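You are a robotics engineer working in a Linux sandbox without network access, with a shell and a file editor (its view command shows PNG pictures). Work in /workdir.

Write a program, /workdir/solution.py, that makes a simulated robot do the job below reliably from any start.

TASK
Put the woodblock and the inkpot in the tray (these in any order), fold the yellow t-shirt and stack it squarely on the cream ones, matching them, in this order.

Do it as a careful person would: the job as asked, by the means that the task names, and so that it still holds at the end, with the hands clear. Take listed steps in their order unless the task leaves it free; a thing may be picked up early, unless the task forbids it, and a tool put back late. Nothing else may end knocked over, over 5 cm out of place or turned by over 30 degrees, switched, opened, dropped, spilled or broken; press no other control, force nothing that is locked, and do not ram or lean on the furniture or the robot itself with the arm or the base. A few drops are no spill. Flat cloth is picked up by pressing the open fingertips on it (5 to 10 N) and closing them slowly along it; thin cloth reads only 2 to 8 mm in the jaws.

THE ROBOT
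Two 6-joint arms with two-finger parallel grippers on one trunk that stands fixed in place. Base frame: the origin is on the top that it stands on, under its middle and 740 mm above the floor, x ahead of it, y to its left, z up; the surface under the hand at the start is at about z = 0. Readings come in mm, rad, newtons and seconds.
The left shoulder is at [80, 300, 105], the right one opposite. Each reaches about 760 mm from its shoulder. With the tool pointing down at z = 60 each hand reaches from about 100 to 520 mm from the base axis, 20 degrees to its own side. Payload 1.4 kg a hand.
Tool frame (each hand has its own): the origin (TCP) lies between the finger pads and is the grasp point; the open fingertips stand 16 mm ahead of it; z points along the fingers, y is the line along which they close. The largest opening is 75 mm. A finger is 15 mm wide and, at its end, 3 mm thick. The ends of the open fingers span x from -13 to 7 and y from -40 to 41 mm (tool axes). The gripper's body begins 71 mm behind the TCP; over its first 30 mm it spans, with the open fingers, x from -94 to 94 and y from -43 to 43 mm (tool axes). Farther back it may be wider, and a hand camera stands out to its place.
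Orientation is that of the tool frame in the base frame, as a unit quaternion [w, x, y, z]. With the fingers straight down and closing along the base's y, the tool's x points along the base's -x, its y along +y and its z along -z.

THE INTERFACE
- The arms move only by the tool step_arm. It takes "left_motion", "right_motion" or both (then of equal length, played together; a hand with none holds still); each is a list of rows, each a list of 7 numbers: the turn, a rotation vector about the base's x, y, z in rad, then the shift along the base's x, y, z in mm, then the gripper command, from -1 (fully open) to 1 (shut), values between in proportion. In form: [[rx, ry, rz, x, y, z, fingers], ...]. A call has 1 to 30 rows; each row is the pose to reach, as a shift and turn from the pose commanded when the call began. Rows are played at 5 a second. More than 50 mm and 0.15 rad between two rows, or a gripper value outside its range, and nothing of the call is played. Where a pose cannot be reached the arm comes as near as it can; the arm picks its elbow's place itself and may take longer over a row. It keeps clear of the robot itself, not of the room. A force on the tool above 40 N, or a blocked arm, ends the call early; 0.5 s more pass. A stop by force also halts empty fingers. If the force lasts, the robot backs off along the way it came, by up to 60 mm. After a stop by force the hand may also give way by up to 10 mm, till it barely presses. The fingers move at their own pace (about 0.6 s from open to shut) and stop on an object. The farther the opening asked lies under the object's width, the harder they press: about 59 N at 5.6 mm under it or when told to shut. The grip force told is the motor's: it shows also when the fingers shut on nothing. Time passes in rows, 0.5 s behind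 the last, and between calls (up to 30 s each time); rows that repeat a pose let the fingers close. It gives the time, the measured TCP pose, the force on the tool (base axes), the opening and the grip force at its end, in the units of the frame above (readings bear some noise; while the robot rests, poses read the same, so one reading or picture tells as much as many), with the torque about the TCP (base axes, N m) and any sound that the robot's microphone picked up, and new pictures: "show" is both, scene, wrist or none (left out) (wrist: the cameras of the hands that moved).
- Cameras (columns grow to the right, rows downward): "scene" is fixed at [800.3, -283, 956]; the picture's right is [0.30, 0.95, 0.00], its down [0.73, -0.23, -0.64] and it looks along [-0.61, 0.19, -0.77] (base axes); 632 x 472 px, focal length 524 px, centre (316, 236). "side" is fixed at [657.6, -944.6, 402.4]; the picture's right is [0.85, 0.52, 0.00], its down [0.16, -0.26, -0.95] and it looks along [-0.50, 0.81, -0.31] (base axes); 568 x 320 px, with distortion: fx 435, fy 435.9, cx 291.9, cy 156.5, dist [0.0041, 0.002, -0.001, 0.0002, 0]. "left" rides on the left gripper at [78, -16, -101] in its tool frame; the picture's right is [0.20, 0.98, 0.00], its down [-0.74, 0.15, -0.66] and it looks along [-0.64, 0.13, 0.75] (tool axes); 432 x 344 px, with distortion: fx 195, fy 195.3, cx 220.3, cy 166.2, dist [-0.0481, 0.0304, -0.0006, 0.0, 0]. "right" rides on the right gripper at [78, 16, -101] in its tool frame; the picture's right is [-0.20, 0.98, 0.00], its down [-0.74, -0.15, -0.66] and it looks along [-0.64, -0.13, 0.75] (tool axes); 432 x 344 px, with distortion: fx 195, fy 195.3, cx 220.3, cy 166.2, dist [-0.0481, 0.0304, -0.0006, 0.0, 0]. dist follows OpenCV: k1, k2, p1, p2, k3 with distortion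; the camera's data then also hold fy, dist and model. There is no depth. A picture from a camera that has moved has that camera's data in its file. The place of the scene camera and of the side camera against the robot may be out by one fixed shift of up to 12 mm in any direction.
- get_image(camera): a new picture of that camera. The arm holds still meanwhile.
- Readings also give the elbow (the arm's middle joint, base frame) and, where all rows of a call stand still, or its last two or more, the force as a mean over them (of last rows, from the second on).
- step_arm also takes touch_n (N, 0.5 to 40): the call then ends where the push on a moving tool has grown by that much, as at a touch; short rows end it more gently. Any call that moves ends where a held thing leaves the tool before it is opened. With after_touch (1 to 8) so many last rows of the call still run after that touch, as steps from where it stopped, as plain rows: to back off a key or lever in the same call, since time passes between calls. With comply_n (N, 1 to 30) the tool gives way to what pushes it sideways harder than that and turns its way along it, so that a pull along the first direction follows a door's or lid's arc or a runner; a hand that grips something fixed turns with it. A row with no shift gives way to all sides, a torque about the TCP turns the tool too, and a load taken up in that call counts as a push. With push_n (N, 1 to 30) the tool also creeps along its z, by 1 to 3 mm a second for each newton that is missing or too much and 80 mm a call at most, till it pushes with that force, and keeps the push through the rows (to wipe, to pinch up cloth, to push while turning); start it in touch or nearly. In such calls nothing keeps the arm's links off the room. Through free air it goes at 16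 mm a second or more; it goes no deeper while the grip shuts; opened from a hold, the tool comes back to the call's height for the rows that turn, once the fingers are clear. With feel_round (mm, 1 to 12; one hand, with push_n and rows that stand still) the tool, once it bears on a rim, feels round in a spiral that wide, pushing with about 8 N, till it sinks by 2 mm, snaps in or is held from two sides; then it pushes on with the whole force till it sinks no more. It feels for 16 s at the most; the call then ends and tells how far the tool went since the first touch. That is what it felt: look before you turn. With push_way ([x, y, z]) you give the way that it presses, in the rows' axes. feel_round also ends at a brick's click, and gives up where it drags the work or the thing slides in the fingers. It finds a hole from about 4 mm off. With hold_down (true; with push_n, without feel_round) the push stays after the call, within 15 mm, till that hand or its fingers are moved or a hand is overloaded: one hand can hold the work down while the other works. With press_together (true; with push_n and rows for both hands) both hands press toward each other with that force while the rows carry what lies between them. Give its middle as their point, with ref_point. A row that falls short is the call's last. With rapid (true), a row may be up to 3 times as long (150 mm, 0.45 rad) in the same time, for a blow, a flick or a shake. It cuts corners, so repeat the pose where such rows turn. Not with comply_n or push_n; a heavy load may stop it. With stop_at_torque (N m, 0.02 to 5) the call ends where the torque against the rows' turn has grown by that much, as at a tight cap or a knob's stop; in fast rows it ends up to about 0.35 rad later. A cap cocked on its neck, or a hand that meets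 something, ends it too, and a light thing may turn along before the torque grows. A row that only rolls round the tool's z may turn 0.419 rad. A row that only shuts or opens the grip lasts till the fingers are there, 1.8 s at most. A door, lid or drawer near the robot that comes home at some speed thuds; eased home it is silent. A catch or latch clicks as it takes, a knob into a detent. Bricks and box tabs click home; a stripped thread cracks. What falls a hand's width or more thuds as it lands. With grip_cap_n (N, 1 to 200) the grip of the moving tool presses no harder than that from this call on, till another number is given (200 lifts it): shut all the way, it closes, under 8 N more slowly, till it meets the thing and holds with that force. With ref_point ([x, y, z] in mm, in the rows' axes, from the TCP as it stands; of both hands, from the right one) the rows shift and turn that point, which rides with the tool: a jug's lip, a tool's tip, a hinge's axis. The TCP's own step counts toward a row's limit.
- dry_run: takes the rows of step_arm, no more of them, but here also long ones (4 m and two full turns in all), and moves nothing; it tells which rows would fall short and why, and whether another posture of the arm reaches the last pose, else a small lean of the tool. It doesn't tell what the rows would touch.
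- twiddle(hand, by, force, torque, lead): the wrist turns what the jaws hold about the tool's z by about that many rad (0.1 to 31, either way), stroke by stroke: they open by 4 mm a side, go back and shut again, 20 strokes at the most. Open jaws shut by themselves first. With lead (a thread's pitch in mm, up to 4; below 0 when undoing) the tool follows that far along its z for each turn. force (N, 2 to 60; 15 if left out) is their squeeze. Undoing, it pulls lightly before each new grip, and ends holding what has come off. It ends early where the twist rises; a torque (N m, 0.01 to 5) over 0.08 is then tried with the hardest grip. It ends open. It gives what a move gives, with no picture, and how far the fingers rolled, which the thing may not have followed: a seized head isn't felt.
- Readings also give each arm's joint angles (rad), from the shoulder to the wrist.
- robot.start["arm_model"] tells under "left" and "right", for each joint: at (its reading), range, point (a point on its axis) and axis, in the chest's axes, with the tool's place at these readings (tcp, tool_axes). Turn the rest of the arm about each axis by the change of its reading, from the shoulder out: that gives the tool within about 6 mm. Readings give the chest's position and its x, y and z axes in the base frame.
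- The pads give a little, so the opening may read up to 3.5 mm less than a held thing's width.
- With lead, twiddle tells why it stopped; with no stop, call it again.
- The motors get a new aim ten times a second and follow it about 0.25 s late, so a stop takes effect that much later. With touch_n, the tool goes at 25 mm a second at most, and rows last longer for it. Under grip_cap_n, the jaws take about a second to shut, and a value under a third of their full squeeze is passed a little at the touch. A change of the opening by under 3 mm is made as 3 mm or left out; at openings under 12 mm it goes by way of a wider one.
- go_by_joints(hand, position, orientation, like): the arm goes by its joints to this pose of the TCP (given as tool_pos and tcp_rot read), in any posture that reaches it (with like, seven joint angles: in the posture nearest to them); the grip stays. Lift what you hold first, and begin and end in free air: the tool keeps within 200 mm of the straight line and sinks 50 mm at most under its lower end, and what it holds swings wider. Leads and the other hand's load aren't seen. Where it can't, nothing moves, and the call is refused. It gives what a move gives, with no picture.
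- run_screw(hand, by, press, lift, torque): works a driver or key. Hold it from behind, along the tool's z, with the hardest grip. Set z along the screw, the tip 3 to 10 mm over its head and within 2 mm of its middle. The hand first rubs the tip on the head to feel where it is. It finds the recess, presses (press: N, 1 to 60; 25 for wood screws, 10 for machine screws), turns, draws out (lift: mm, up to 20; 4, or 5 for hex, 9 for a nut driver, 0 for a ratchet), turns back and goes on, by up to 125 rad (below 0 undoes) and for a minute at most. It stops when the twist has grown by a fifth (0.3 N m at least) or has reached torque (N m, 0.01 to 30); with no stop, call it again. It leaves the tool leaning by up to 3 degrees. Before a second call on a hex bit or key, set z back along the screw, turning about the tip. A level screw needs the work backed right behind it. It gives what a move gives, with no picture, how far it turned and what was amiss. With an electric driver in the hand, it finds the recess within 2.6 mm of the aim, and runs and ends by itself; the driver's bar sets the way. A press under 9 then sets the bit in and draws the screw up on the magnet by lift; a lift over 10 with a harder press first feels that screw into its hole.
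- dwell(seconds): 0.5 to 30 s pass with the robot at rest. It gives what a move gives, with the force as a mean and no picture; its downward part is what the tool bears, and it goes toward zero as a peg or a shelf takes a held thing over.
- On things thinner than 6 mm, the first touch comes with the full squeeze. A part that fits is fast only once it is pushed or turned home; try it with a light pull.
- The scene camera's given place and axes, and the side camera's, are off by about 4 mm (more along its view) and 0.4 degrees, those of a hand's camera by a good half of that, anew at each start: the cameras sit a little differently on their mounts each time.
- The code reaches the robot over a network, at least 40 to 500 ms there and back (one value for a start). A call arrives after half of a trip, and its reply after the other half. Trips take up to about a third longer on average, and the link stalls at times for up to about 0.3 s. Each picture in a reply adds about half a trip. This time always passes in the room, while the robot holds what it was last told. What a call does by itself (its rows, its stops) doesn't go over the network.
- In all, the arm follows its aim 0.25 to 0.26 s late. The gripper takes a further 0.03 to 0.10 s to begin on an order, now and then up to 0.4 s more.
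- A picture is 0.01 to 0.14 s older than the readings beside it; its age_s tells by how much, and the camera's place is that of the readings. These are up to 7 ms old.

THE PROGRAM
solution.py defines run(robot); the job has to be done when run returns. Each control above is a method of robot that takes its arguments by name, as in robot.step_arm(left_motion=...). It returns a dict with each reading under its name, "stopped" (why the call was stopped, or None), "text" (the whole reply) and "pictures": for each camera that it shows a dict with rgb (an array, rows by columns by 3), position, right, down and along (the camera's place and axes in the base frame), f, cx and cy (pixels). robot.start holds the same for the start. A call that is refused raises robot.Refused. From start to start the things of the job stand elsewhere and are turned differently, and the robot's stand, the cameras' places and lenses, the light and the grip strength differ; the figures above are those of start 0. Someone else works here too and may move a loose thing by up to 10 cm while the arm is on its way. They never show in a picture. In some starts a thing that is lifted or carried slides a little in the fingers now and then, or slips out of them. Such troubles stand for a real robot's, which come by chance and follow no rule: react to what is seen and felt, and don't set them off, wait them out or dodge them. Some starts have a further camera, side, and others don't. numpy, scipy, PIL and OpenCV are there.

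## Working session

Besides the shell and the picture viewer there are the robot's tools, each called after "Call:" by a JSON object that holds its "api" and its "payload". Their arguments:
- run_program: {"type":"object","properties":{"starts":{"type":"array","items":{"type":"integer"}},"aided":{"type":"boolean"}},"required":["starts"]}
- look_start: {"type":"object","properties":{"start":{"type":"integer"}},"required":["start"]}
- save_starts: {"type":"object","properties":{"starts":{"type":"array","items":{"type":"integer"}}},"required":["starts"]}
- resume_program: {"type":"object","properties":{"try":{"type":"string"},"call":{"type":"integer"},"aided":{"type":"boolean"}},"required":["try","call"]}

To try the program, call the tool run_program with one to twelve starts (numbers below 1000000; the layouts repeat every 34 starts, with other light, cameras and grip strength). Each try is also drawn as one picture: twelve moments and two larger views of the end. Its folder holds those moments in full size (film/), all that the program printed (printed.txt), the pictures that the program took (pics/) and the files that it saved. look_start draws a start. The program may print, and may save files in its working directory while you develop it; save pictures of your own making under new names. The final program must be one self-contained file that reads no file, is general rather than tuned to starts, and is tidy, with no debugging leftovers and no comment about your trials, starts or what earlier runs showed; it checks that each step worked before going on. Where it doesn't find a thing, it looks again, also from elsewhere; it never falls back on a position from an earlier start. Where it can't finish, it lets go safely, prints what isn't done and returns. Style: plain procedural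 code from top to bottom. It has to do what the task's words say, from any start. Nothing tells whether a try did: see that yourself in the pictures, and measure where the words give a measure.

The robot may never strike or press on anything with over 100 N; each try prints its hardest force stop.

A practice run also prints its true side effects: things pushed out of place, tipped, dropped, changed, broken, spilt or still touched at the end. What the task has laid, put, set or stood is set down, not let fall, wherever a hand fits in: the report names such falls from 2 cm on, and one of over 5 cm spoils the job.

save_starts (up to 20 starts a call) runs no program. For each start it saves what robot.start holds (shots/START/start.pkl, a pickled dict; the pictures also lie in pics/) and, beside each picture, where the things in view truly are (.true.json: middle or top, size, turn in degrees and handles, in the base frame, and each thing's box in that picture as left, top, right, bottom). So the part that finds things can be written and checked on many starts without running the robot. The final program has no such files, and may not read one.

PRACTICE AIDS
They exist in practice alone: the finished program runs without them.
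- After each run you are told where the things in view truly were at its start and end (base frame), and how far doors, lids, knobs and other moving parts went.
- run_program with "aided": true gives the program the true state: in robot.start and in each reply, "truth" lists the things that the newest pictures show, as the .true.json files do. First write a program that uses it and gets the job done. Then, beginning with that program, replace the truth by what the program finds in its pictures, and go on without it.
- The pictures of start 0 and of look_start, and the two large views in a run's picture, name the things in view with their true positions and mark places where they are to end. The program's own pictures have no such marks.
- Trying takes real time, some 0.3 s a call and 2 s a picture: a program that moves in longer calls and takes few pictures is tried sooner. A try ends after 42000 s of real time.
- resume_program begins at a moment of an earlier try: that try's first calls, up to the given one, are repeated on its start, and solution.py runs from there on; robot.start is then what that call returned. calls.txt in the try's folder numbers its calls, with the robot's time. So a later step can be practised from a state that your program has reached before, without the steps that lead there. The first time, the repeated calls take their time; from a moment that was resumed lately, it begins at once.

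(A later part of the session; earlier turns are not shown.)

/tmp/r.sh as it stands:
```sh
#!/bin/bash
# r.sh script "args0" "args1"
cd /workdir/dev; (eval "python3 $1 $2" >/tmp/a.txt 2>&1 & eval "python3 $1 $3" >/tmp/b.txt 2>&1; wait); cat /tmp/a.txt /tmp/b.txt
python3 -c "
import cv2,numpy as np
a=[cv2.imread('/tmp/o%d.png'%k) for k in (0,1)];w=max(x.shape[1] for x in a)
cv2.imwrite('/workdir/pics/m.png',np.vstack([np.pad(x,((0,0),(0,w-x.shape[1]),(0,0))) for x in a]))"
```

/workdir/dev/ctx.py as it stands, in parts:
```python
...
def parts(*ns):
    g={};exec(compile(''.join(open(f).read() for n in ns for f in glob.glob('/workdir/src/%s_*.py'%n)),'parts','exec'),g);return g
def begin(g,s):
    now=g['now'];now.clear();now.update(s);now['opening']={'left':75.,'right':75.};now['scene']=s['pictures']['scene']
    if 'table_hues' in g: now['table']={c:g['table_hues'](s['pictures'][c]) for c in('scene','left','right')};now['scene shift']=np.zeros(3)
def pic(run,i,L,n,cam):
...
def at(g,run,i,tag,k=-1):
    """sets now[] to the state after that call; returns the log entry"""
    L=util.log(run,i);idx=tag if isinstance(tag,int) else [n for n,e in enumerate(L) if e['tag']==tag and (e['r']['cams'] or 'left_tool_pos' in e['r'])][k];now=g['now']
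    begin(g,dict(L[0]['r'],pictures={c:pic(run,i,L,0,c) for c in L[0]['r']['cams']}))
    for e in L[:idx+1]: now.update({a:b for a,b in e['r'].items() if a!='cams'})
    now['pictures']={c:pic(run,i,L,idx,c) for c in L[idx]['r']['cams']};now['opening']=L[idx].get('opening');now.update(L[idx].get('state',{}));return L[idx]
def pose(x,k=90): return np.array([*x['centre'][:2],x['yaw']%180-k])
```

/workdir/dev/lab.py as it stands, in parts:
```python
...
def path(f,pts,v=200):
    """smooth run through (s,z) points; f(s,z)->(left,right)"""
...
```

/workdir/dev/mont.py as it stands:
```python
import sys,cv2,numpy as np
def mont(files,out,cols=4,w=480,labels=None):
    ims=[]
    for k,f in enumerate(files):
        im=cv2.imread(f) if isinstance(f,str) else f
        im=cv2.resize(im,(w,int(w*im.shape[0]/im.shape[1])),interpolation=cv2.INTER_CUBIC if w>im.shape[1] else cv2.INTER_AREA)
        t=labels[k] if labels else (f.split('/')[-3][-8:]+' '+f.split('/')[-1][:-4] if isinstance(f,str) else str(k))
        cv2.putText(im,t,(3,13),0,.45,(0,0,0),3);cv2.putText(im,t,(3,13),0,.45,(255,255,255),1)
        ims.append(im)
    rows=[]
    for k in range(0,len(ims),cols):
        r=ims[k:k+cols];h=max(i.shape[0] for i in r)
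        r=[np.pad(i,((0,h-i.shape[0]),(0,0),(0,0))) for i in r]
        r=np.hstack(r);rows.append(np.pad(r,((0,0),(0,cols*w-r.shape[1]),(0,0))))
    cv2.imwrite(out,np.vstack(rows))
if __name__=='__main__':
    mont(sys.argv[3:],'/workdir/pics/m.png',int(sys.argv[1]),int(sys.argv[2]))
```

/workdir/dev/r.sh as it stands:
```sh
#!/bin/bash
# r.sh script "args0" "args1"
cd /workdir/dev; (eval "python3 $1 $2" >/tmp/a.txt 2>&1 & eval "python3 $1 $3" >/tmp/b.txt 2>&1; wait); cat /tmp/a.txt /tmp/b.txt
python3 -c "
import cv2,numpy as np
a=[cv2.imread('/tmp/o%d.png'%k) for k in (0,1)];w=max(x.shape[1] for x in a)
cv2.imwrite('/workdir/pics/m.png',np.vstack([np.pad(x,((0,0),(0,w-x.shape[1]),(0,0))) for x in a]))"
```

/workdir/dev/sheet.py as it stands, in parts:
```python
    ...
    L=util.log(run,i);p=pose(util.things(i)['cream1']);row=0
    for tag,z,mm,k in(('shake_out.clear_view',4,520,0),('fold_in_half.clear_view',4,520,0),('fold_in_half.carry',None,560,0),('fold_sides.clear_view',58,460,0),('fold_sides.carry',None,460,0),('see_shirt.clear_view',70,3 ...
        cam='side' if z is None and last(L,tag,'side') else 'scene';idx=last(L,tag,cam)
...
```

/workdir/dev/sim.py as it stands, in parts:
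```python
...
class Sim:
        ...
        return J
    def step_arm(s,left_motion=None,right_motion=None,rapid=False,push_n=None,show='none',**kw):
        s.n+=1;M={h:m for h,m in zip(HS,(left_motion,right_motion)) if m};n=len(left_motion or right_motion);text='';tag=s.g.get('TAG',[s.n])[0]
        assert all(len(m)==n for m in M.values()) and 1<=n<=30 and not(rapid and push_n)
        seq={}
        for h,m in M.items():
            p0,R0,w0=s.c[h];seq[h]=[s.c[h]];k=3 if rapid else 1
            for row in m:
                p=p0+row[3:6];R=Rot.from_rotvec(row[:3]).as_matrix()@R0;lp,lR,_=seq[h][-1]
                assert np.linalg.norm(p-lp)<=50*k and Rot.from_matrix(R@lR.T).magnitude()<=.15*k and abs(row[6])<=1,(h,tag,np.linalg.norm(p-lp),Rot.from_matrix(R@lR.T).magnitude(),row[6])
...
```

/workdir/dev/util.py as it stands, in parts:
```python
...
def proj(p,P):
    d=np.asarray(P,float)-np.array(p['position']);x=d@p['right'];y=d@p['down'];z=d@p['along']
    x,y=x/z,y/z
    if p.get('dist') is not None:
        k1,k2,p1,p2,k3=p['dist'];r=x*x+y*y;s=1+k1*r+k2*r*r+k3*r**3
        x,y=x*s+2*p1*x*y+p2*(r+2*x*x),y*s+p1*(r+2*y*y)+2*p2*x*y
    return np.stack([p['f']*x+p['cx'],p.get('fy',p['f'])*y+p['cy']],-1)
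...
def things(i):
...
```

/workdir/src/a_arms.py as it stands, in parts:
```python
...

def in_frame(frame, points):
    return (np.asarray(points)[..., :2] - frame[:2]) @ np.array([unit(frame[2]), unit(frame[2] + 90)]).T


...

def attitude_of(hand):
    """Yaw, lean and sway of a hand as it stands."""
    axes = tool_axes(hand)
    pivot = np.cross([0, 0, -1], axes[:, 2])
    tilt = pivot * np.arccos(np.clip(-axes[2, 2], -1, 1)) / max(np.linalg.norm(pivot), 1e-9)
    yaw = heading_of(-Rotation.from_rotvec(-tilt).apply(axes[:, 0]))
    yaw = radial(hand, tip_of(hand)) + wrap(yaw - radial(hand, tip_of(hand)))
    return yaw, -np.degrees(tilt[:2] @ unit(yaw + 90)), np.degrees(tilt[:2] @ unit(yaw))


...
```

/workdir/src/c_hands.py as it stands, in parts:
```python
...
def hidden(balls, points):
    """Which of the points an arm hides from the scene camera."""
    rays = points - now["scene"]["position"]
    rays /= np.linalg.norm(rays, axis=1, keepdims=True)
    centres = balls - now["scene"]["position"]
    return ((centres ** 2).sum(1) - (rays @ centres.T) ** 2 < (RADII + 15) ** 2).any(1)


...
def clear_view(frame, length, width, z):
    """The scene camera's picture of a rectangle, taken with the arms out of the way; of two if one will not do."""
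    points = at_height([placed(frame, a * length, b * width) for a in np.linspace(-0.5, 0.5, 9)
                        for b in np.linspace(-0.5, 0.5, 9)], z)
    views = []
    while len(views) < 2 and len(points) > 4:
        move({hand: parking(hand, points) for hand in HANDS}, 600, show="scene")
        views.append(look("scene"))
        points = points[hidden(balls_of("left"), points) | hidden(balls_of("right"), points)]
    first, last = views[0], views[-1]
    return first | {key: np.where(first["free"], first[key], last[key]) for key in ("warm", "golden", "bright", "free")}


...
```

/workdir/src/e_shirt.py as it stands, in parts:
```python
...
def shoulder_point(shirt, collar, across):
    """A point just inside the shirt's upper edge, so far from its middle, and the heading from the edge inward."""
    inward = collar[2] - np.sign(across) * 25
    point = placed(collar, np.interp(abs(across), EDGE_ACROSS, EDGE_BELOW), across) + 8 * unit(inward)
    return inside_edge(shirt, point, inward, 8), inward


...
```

View /workdir/pics/m.png

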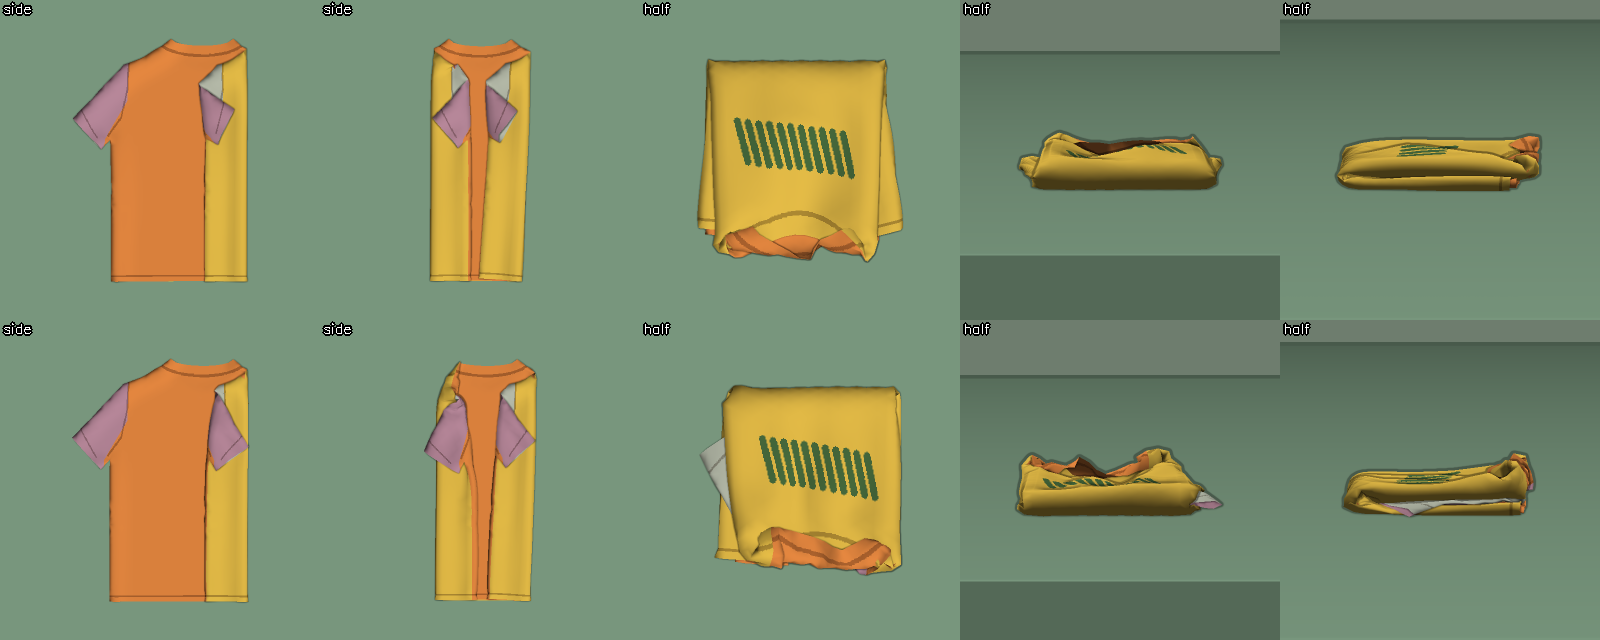

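```bash
cd /workdir
python3 - <<'E'
import sys;sys.path.insert(0,'/workdir/dev')
from ctx import *
g=parts('a','b');ims=[];labs=[]
for i in (34,37,43,47,53,56,60,58,39,45,35,42):
    L=util.log(7,i);notes={n[0]:n[1:] for e in L for n in e.get('notes',[])};c=notes['collar1'][1]
    k=[n for n,e in enumerate(L) if e['tag']=='shake_out.clear_view'][-1];at(g,7,i,k);cam=dict(g['now']['pictures']['scene']);cam['position']=cam['position']+g['now']['scene shift']
    U,V=np.meshgrid(np.arange(-30,230,.7),np.arange(-60,300,.7),indexing='ij')
    P=c[:2]+U[...,None]*g['unit'](c[2])+V[...,None]*g['unit'](c[2]+90)
    uv=util.proj(cam,g['at_height'](P,4)).astype(np.float32);im=cv2.remap(cam['rgb'][...,::-1].copy(),uv[...,0],uv[...,1],cv2.INTER_CUBIC)
    for v in(80,100,120):
        u=np.interp(v,g['EDGE_ACROSS'],g['EDGE_BELOW']);d=g['unit'](-25);a=np.array([u,v])-8*d;b=a+32*d
        cv2.line(im,*[(int((p[1]+60)/.7),int((p[0]+30)/.7)) for p in(a,b)],(0,0,255),1)
    cv2.putText(im,'%d %s'%(i,np.round(c)),(5,15),0,.5,(255,255,255));ims.append(im)
cv2.imwrite('pics/m.png',np.vstack([np.hstack(ims[k:k+3]) for k in(0,3,6,9)]))
E
```

```text
(no output)
```

View /workdir/pics/m.png

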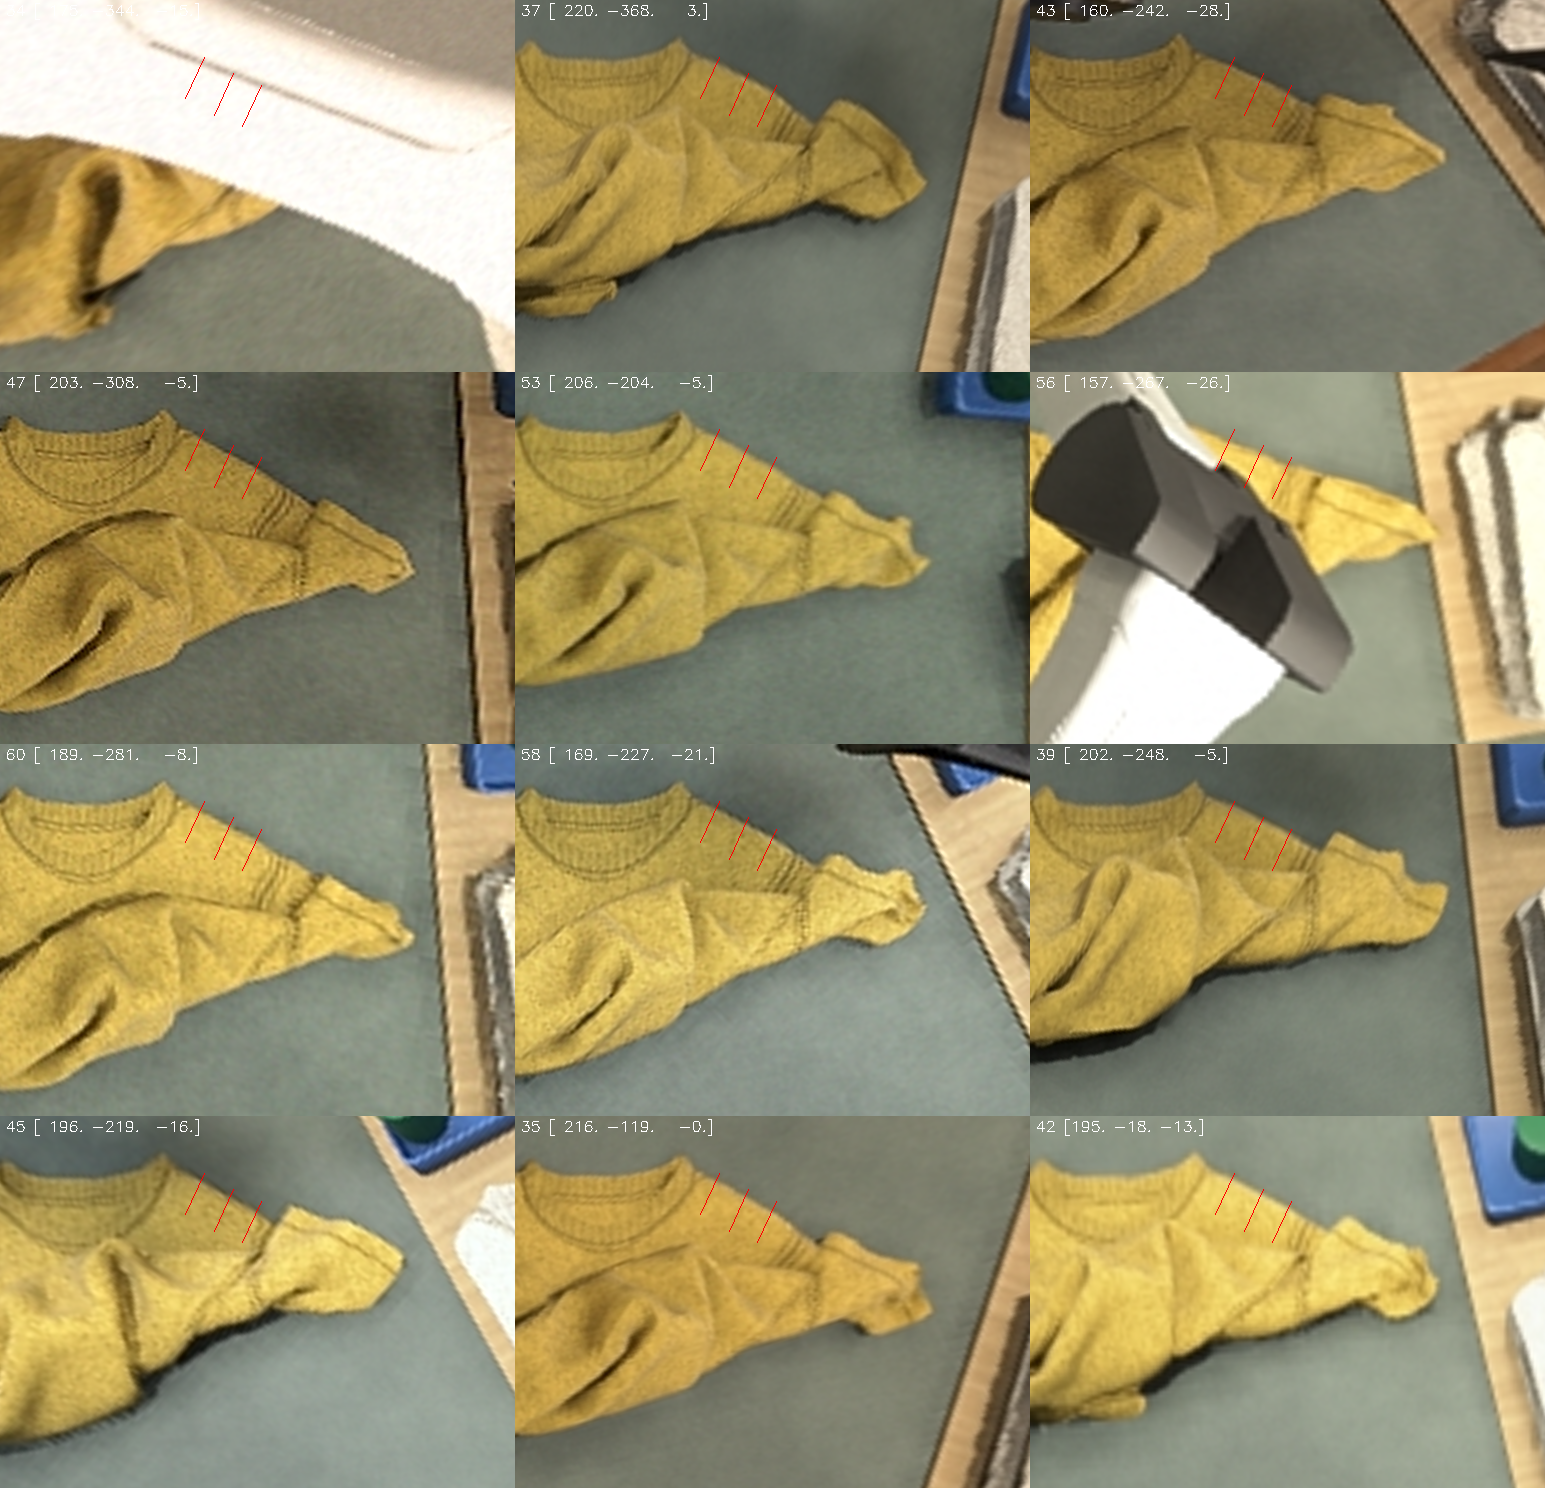

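```bash
cd /workdir; python3 - <<'E'
import sys;sys.path.insert(0,'/workdir/dev')
from ctx import *
g=parts('a','b');np.set_printoptions(suppress=True,linewidth=200)
for i in (34,37,43,47,53,56,60,58,39,45,35,42):
    L=util.log(7,i);out=[];last=None
    for n,e in enumerate(L):
        a=e['args'] or {};r=e['r']
        if not e['tag'].startswith(('drag','shake','fold')) or 'left_grip_width' not in r: continue
        if 'push_n' in a:
            hs=[h for h in('left','right') if h+'_motion' in a];out.append('%s%d %s'%('\n  '+e['tag'][:9]+' ' if e['tag']!=last else '',n,' '.join('%s%.1f(dz%.0f,%.0fs)'%(h[0],r[h+'_grip_width'],r[h+'_tool_pos'][2]-L[n-1]['r'][h+'_tool_pos'][2],r['time_s']-L[n-1]['r']['time_s']) for h in hs)));last=e['tag']
        elif e['tag'].endswith('carry') and e['tag'].startswith('fold') and e['args']: out.append('[%.1f %.1f]'%(r['left_grip_width'],r['right_grip_width']))
    print(i,' '.join(out))
E
```

```text
34 
  drag_out. 32 r2.5(dz-4,2s) 
  shake_out 39 l4.0(dz-2,8s) r2.2(dz-6,8s) 
  fold_in_h 48 l2.5(dz-2,4s) r2.5(dz-8,4s) [2.2 2.5] [2.2 2.2] [2.5 2.2] [2.5 2.2] 
  fold_side 60 l3.0(dz-3,3s) 63 r3.2(dz-3,3s) [2.8 3.2] [2.8 3.2] [2.8 3.2] [2.8 3.2]
37 
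  drag_out. 19 r2.4(dz-6,2s) 
  shake_out 25 l2.4(dz-2,7s) r2.0(dz-8,7s) 
  fold_in_h 33 l3.2(dz-2,3s) r2.4(dz-7,3s) [2.8 2.4] [2.8 2.0] [2.8 2.0] [2.8 2.0] 
  fold_side 44 l4.0(dz-2,3s) 47 r4.0(dz-6,4s) [3.6 4.0] [3.6 4.0] [3.6 3.6] [3.6 3.6]
43 
  drag_out. 28 r2.8(dz-2,3s) 
  shake_out 34 l3.2(dz-4,8s) r2.2(dz-1,8s) 
  fold_in_h 42 l2.5(dz-1,3s) r2.5(dz-5,3s) [2.2 2.5] [2.2 2.5] [2.2 2.5] [2.2 2.5] 
  fold_side 54 l3.2(dz-2,12s) 57 r3.0(dz-10,4s) [3.0 2.8] [3.0 2.8] [3.0 2.8] [3.0 2.8]
47 
  drag_out. 21 r3.5(dz-9,3s) 
  shake_out 27 l4.9(dz-3,8s) r2.4(dz-6,8s) 
  fold_in_h 35 l2.4(dz-9,3s) r2.8(dz-6,3s) [2.3 2.8] [2.3 2.8] [2.3 2.6] [2.3 2.6] 
  fold_side 46 l3.6(dz-2,8s) 49 r4.2(dz-2,3s) [3.5 4.0] [3.4 4.0] [3.4 4.0] [3.4 4.1]
53 
  drag_out. 29 r2.7(dz-7,3s) 
  shake_out 35 l4.9(dz-10,8s) r2.8(dz-7,8s) 
  fold_in_h 43 l2.2(dz-4,4s) r2.9(dz-4,4s) [2.2 2.9] [2.2 2.9] [2.2 2.9] [2.2 2.9] 
  fold_side 54 l3.4(dz-4,4s) 57 r3.6(dz-2,3s) [3.2 3.4] [3.2 3.4] [3.1 3.4] [3.1 3.4]
56 
  drag_out. 23 r2.7(dz-8,3s) 
  shake_out 30 l4.1(dz-8,8s) r2.4(dz-4,8s) 
  fold_in_h 39 l3.4(dz-11,5s) r3.7(dz-7,5s) [3.1 3.7] [3.1 3.4] [3.1 3.4] [3.1 3.4] 
  fold_side 51 l3.4(dz-5,8s) 54 r3.4(dz-7,12s) [3.4 3.4] [3.4 3.1] [3.4 3.1] [3.4 3.1]
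60 
  drag_out. 35 r2.9(dz-6,2s) 
  shake_out 41 l4.8(dz-4,8s) r2.1(dz-8,8s) 
  fold_in_h 49 l2.3(dz-3,4s) r2.5(dz-6,4s) [2.1 2.3] [2.3 2.3] [2.3 2.3] [2.3 2.3] 
  fold_side 60 l2.1(dz-4,8s) 63 r2.9(dz-3,3s) [2.1 2.7] [2.1 2.7] [2.1 2.7] [2.1 2.7]
58 
  drag_out. 19 r2.9(dz-6,2s) 
  shake_out 25 l6.1(dz-9,3s) r2.2(dz-3,3s) 
  fold_in_h 33 l2.9(dz-7,7s) r2.3(dz-5,7s) [2.9 2.3] [2.7 2.3] [2.7 2.3] [2.7 2.3] 
  fold_side 44 l4.0(dz-2,8s) 47 r4.7(dz-2,3s) [3.6 4.1] [3.4 4.1] [3.4 4.1] [3.4 4.1]
39 
  drag_out. 21 r2.2(dz-5,3s) 
  shake_out 27 l4.1(dz-8,8s) r2.6(dz-8,8s) 
  fold_in_h 35 l1.4(dz-5,4s) r2.9(dz-7,4s) [1.0 2.7]
45 
  drag_out. 21 r3.1(dz-2,2s) 
  shake_out 27 l4.5(dz-5,8s) r1.8(dz-3,8s) 
  fold_in_h 35 l2.4(dz-4,3s) r2.1(dz-2,3s) [2.1 2.1] [2.1 2.1] [2.1 2.1] [2.1 2.1] 
  fold_side 46 l3.5(dz-4,7s) 49 r4.5(dz-4,3s) [3.5 4.2] [3.5 4.2] [3.1 4.2] [3.1 4.2]
35 
  drag_out. 19 r2.8(dz-7,2s) 
  shake_out 25 l3.0(dz-5,8s) r2.8(dz-7,8s) 
  fold_in_h 33 l4.8(dz-4,8s) r3.0(dz-6,8s) [4.4 2.8] [4.4 2.8] [4.1 2.8] [4.4 2.8] 
  fold_side 44 l3.7(dz-6,8s) 47 r3.5(dz-4,3s) [3.7 3.2] [3.5 3.0] [3.5 3.0] [3.5 3.0]
42 
  drag_out. 26 r2.9(dz-7,7s) 
  shake_out 32 l3.1(dz-4,5s) r2.3(dz-6,5s) 
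  fold_in_h 40 l2.4(dz-7,4s) r3.5(dz-5,4s) [2.4 3.4] [2.4 3.3] [2.4 3.2] [2.4 3.2] 
  fold_side 51 l3.0(dz-10,8s) 54 r4.6(dz-8,3s) [2.6 4.3] [2.6 4.2] [2.6 4.2] [2.6 4.2]
```

```bash
cd /workdir; python3 - <<'E'
import sys;sys.path.insert(0,'/workdir/dev')
from ctx import *
g=parts('a','b');np.set_printoptions(suppress=True,linewidth=200);ims=[];labs=[]
for i in (47,58,45,42,53,60,34,43):
    L=util.log(7,i);notes={n[0]:n[1:] for e in L for n in e.get('notes',[])};p=pose(util.things(i)['cream1'])
    for n,e in enumerate(L):
        a=e['args'] or {}
        if e['tag']=='fold_sides.pinch' and 'push_n' in a:
            h='left' if 'left_motion' in a else 'right'
            at(g,7,i,n-1);t0=g['tip_of'](h);c0=g['now']['pictures'][h];f0=g['now'][h+'_force'];at(g,7,i,n);t=g['tip_of'](h);c=g['now']['pictures'][h]
            print(i,h,'w',e['r'][h+'_grip_width'],'tip',g['in_frame'](p,t).round(),t0[2].round(),t[2].round(),'slid',(t-t0)[:2].round(),'att',np.round(g['attitude_of'](h)-np.array([p[2],0,0])),'F',f0,e['r'][h+'_force'],[l for l in e['r']['text'].split('\n') if 'push' in l.lower()][:1])
            u=util.proj(c,t).astype(int)
            for cc in(c0,c): ims.append(cv2.resize(cc['rgb'][max(u[1]-80,0):u[1]+60,u[0]-90:u[0]+90,::-1],(450,350),interpolation=cv2.INTER_CUBIC));cv2.putText(ims[-1],'%d %s %.1f'%(i,h,e['r'][h+'_grip_width']),(5,20),0,.6,(255,255,255))
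cv2.imwrite('pics/m.png',np.vstack([np.hstack(ims[k:k+4]) for k in range(0,24,4)]))
E
```

```text
47 left w 3.6 tip [ 89. -59.] 53.0 51.0 slid [ 4. -3.] att [ 1. 27. -2.] F [0.9, -1.4, 4.6] [-2.2, 0.9, 8.5] []
47 right w 4.2 tip [-46. -55.] 57.0 55.0 slid [1. 5.] att [1. 6. 2.] F [0.5, -0.6, 1.6] [1.3, 1.0, 8.5] []
58 left w 4.0 tip [ 91. -53.] 58.0 56.0 slid [ 4. -2.] att [ 2. 27. -2.] F [0.4, -1.5, 5.4] [-1.4, -0.2, 8.8] []
58 right w 4.7 tip [-35. -54.] 58.0 55.0 slid [1. 0.] att [ 2. 16.  1.] F [-2.6, -3.0, -0.2] [-0.6, -1.2, 7.9] []
45 left w 3.5 tip [ 82. -71.] 58.0 55.0 slid [ 5. -5.] att [-2. 22. -2.] F [2.1, -1.0, 1.6] [-0.6, -0.3, 8.2] []
45 right w 4.5 tip [-38. -54.] 67.0 63.0 slid [3. 4.] att [-3. 28.  2.] F [-2.4, -3.1, -0.8] [-1.0, -0.1, 7.4] []
42 left w 3.0 tip [   8. -423.] 16.0 7.0 slid [10. -9.] att [-5. 39. -3.] F [-2.4, 3.0, 0.4] [-2.3, 1.8, 6.9] []
42 right w 4.6 tip [-131. -407.] 12.0 4.0 slid [0. 0.] att [-2.  1.  1.] F [0.2, 1.1, 0.7] [0.1, -1.0, 8.3] []
53 left w 3.4 tip [102. -72.] 56.0 52.0 slid [ 4. -2.] att [15. 22. -1.] F [0.3, -0.8, 1.3] [-0.1, -0.3, 9.3] []
53 right w 3.6 tip [-13. -92.] 68.0 67.0 slid [4. 3.] att [14. 33.  2.] F [-2.4, -2.0, 2.0] [-0.9, 1.0, 6.1] []
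60 left w 2.1 tip [ 84. -56.] 58.0 54.0 slid [ 4. -8.] att [ 2. 27. -2.] F [-2.6, 1.3, 1.5] [-0.4, -0.6, 9.1] []
60 right w 2.9 tip [-43. -50.] 56.0 54.0 slid [ 0. -0.] att [2. 5. 1.] F [-2.1, -0.6, -0.2] [2.0, 0.5, 8.7] []
34 left w 3.0 tip [55.  4.] 58.0 55.0 slid [ 1. -5.] att [ 1. 11. -2.] F [0.5, -1.0, 1.7] [0.9, -1.0, 8.6] []
34 right w 3.2 tip [-54.   8.] 59.0 56.0 slid [-1. -3.] att [-1. 10.  1.] F [-1.0, -2.1, 0.0] [0.6, -0.2, 9.5] []
43 left w 3.2 tip [ 67. -40.] 54.0 53.0 slid [-2.  8.] att [ 1. 10.  1.] F [2.6, -1.5, 1.6] [0.6, 1.3, 9.3] []
43 right w 3.0 tip [-57. -51.] 60.0 50.0 slid [ 0. -1.] att [1. 5. 1.] F [1.4, 2.4, 1.1] [0.7, 0.4, 7.2] []
```

View /workdir/pics/m.png

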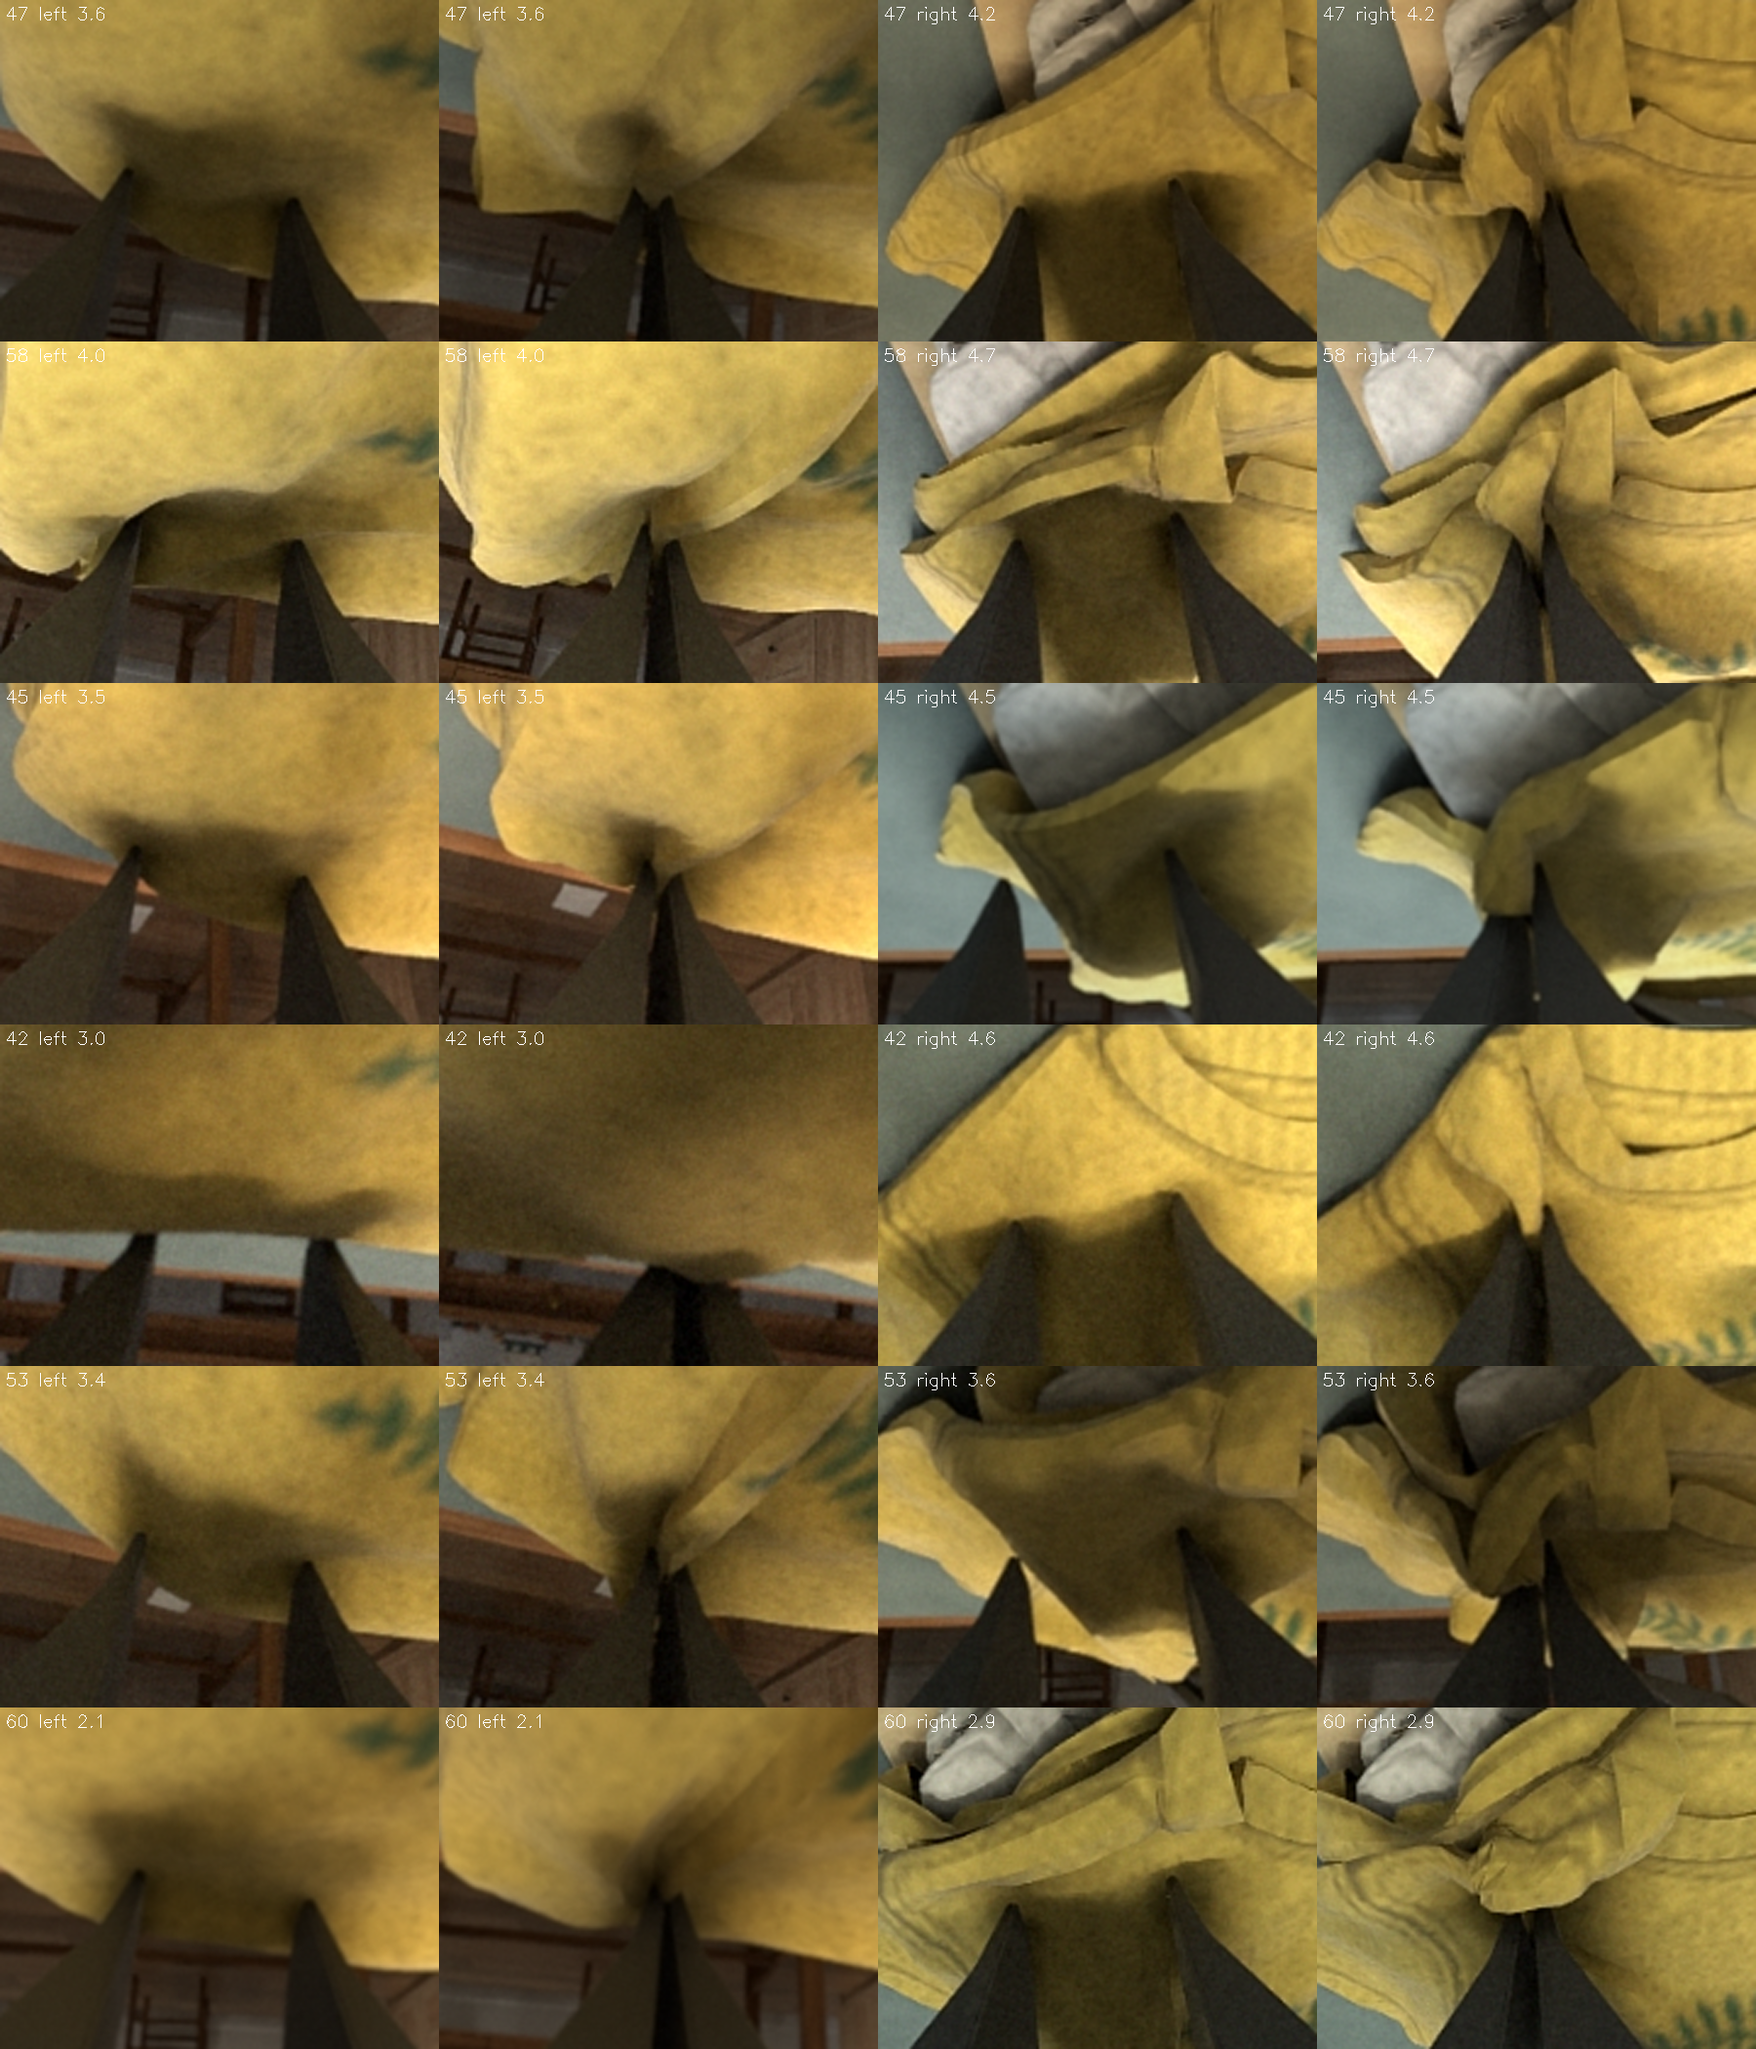

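```bash
cd /workdir
python3 - <<'E'
import sys;sys.path.insert(0,'/workdir/dev')
from ctx import *
g=parts('a','b');np.set_printoptions(suppress=True,linewidth=200);ims=[];labs=[]
for i,ns in ((53,range(2,23)),(37,range(2,8)),(56,(24,25,28,29,30,33,34))):
    L=util.log(7,i)
    for n in ns:
        e=L[n];at(g,7,i,n);r=g['now'];T={x['name'][:4]+('1' if x['name'].startswith('fold') and x['centre'][2]>30 else ''):x['centre']+[x.get('yaw')] for x in e['r'].get('truth') or [] if 'centre' in x and x['name'][:4] in('tray','inkp','wood')}
        print(i,n,e['tag'][-8:],g['tip_of']('left').round(),np.round(g['attitude_of']('left')),r['left_grip_width'],np.round(r['left_force']),{k:[round(a or 0) for a in v] for k,v in T.items()},[(x[0],x[1]) for x in e['notes']] if i==53 else '')
        if (i,n) in((53,10),(53,11),(53,12),(53,13),(53,14),(53,21),(37,5),(56,25),(56,34)) and 'left' in r['pictures']: ims.append(r['pictures']['left']['rgb'][...,::-1].copy());labs.append('%d %d'%(i,n))
mont(ims,'pics/m.png',4,400,labs)
E
```

```text
53 2 .pick_up [438. 442.  65.] [21. -1.  1.] 75.0 [ 1.  1. -0.] {'wood': [524, 440, 10, -121], 'inkp': [429, 446, 20, -101], 'tray': [218, 206, 17, 85]} [('inkpot', [0.98])]
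53 3 .pick_up [430. 446.  14.] [22.  1.  0.] 75.0 [1. 0. 0.] {'wood': [524, 440, 10, -121], 'inkp': [429, 446, 20, -101], 'tray': [218, 206, 17, 85]} [('inkpot', [0.98])]
53 4 .pick_up [428. 445.  12.] [22.  0.  0.] 40.2 [-0.  0.  0.] {'wood': [524, 440, 10, -121], 'inkp': [430, 445, 20, -101], 'tray': [218, 206, 17, 85]} []
53 5 set_down [219. 169.  49.] [-5. -0. -1.] 40.2 [ 1.  2. -2.] {'wood': [524, 440, 10, -121], 'inkp': [223, 169, 57, -128], 'tray': [218, 206, 17, 85]} [('tray', [0.77])]
53 6 set_down [219. 162.  24.] [-5.  1.  1.] 40.2 [ 0. -0.  0.] {'wood': [524, 440, 10, -121], 'inkp': [223, 162, 32, -128], 'tray': [218, 206, 17, 85]} []
53 7 w.let_go [218. 164.  62.] [-5.  0.  1.] 53.2 [-1.  0. -0.] {'wood': [524, 440, 10, -121], 'inkp': [224, 163, 30, -128], 'tray': [218, 206, 17, 85]} [('inkpot', [0.96]), ('woodblock', [0.94, 0.61, 0.3])]
53 8 .pick_up [533. 440.  61.] [57. 20.  0.] 74.8 [-4. -1. -1.] {'wood': [524, 440, 10, -121], 'inkp': [224, 163, 30, -128], 'tray': [218, 206, 17, 85]} [('woodblock', [0.98, 0.15])]
53 9 .pick_up [528. 439.   7.] [61. 20. -0.] 74.8 [-0.  0. -1.] {'wood': [524, 440, 10, -121], 'inkp': [224, 163, 30, -128], 'tray': [218, 206, 17, 85]} [('woodblock', [0.94, 0.13])]
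53 10 .pick_up [528. 439.   7.] [61. 20. -0.] 35.1 [-0. -0. -0.] {'wood': [526, 439, 10, -121], 'inkp': [224, 163, 30, -128], 'tray': [218, 206, 17, 85]} []
53 11 set_down [215. 244.  47.] [ -1. -10.   0.] 35.1 [1. 0. 1.] {'wood': [219, 246, 47, 178], 'inkp': [211, 99, 30, -129], 'tray': [206, 140, 17, 83]} [('tray', [0.61])]
53 12 set_down [210. 174.  48.] [-4. -0. -1.] 35.1 [ 1. -0. -2.] {'wood': [212, 175, 49, 174], 'inkp': [206, 78, 30, -132], 'tray': [202, 119, 17, 80]} [('tray', [0.43])]
53 13 set_down [201. 114.  47.] [-11.   0.   0.] 35.1 [ 0.  1. -0.] {'wood': [204, 115, 48, 168], 'inkp': [206, 74, 28, -132], 'tray': [202, 118, 19, 80]} [('tray', [0.63])]
53 14 set_down [532. 437.   9.] [-11.  15.   0.] 35.3 [1. 0. 1.] {'wood': [533, 436, 12, 168], 'inkp': [206, 76, 30, -132]} []
53 15 w.let_go [533. 437.  47.] [-11.  15.   0.] 75.0 [-4. -1. -1.] {'wood': [532, 436, 10, 168], 'inkp': [206, 76, 30, -132]} []
53 16 ear_view [268. 352. 169.] [15. 20.  5.] 75.0 [0. 0. 1.] {'wood': [532, 436, 10, 168], 'inkp': [206, 76, 30, -132], 'tray': [202, 119, 17, 80]} [('tray', [0.8])]
53 17 ear_view [251. 414. 170.] [30. 19.  5.] 75.0 [-1. -1. -1.] {'wood': [532, 436, 10, 168], 'inkp': [206, 76, 30, -132], 'tray': [202, 119, 17, 80]} [('woodblock', [0.95, 0.28, -0.03])]
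53 18 .pick_up [537. 439.  60.] [-16.  20.  -0.] 75.0 [1. 0. 0.] {'wood': [532, 436, 10, 168], 'inkp': [206, 76, 30, -132]} [('woodblock', [0.72, -0.01])]
53 19 .pick_up [539. 435.   9.] [-11.  21.   0.] 75.0 [3. 1. 0.] {'wood': [532, 436, 10, 168], 'inkp': [206, 76, 30, -132]} [('woodblock', [0.58, -0.03])]
53 20 .pick_up [538. 435.   7.] [-12.  20.   0.] 35.6 [ 1.  1. -1.] {'wood': [532, 437, 10, 168], 'inkp': [206, 76, 30, -132]} []
53 21 set_down [215. 145.  47.] [-10.  -0.  -1.] 35.6 [-0.  0. -1.] {'wood': [213, 146, 51, 169], 'inkp': [206, 76, 30, -132], 'tray': [202, 119, 17, 80]} [('tray', [0.62])]
53 22 set_down [209. 154.  23.] [-10.   0.   0.] 35.4 [-0. -0.  8.] {'wood': [206, 155, 27, 169], 'inkp': [206, 76, 30, -132], 'tray': [202, 119, 17, 80]} []
37 2 .pick_up [371. 200.  61.] [-18.  -0.  -0.] 75.2 [-2.  1. -1.] {'wood': [469, 236, 10, -113], 'inkp': [377, 233, 20, -76], 'tray': [239, 18, 17, 80]} 
37 3 .pick_up [379. 229.  14.] [-18.   0.   0.] 75.2 [0. 1. 1.] {'wood': [469, 236, 10, -113], 'inkp': [377, 233, 20, -76], 'tray': [239, 18, 17, 80]} 
37 4 .pick_up [379. 228.  14.] [-18.   0.   0.] 40.8 [ 2. -1. -1.] {'wood': [469, 236, 10, -113], 'inkp': [377, 231, 20, -76], 'tray': [239, 18, 17, 80]} 
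37 5 set_down [236. -53.  53.] [-9.  5. -0.] 40.8 [ 1. -0. -1.] {'wood': [469, 236, 10, -113], 'inkp': [238, -42, 48, -68], 'tray': [236, 10, 17, 80]} 
37 6 set_down [227. -43.  37.] [-9.  5. -0.] 40.8 [ 1. -0.  8.] {'wood': [469, 236, 10, -113], 'inkp': [229, -30, 32, -68], 'tray': [236, 10, 17, 80]} 
37 7 w.let_go [227. -42.  62.] [-9.  5.  0.] 53.6 [ 0. -0. -0.] {'wood': [469, 236, 10, -113], 'inkp': [229, -27, 30, -68], 'tray': [236, 10, 17, 80]} 
56 24 ut.carry [290. 219. 171.] [-0. 15. -0.] 60.5 [0. 0. 0.] {'wood': [208, 74, 20, -14], 'inkp': [187, -29, 30, -110], 'tray': [202, 34, 17, 75]} 
56 25 t.let_go [290. 219. 171.] [-0. 15. -0.] 60.5 [-1. -1. -0.] {'wood': [208, 74, 20, -14], 'inkp': [187, -29, 30, -110], 'tray': [202, 34, 17, 75]} 
56 28 ut.hover [ 311. -120.   36.] [-59.  15.  -0.] 45.6 [ 1. -1.  1.] {'wood': [208, 74, 20, -14], 'inkp': [187, -29, 30, -110], 'tray': [202, 34, 17, 75]} 
56 29 ut.pinch [ 324. -122.   14.] [-59.  16.   0.] 45.6 [-0. -0. -1.] {'wood': [208, 74, 20, -14], 'inkp': [187, -29, 30, -110], 'tray': [202, 34, 17, 75]} 
56 30 ut.pinch [ 331. -124.    6.] [-59.  18.   1.] 4.1 [-0.  1.  9.] {'wood': [208, 72, 20, -15], 'inkp': [185, -30, 30, -111], 'tray': [200, 33, 17, 74]} 
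56 33 ut.carry [316. -97.  23.] [-58.  16.   2.] 3.7 [-2.  2. -0.] {'wood': [208, 72, 20, -15], 'inkp': [185, -30, 30, -111], 'tray': [200, 33, 17, 74]} 
56 34 t.let_go [312. -97.  58.] [-59.  16.   1.] 39.8 [-2.  3. -1.] {'wood': [209, 73, 20, -14], 'inkp': [188, -30, 30, -110], 'tray': [202, 33, 17, 75]} 
```

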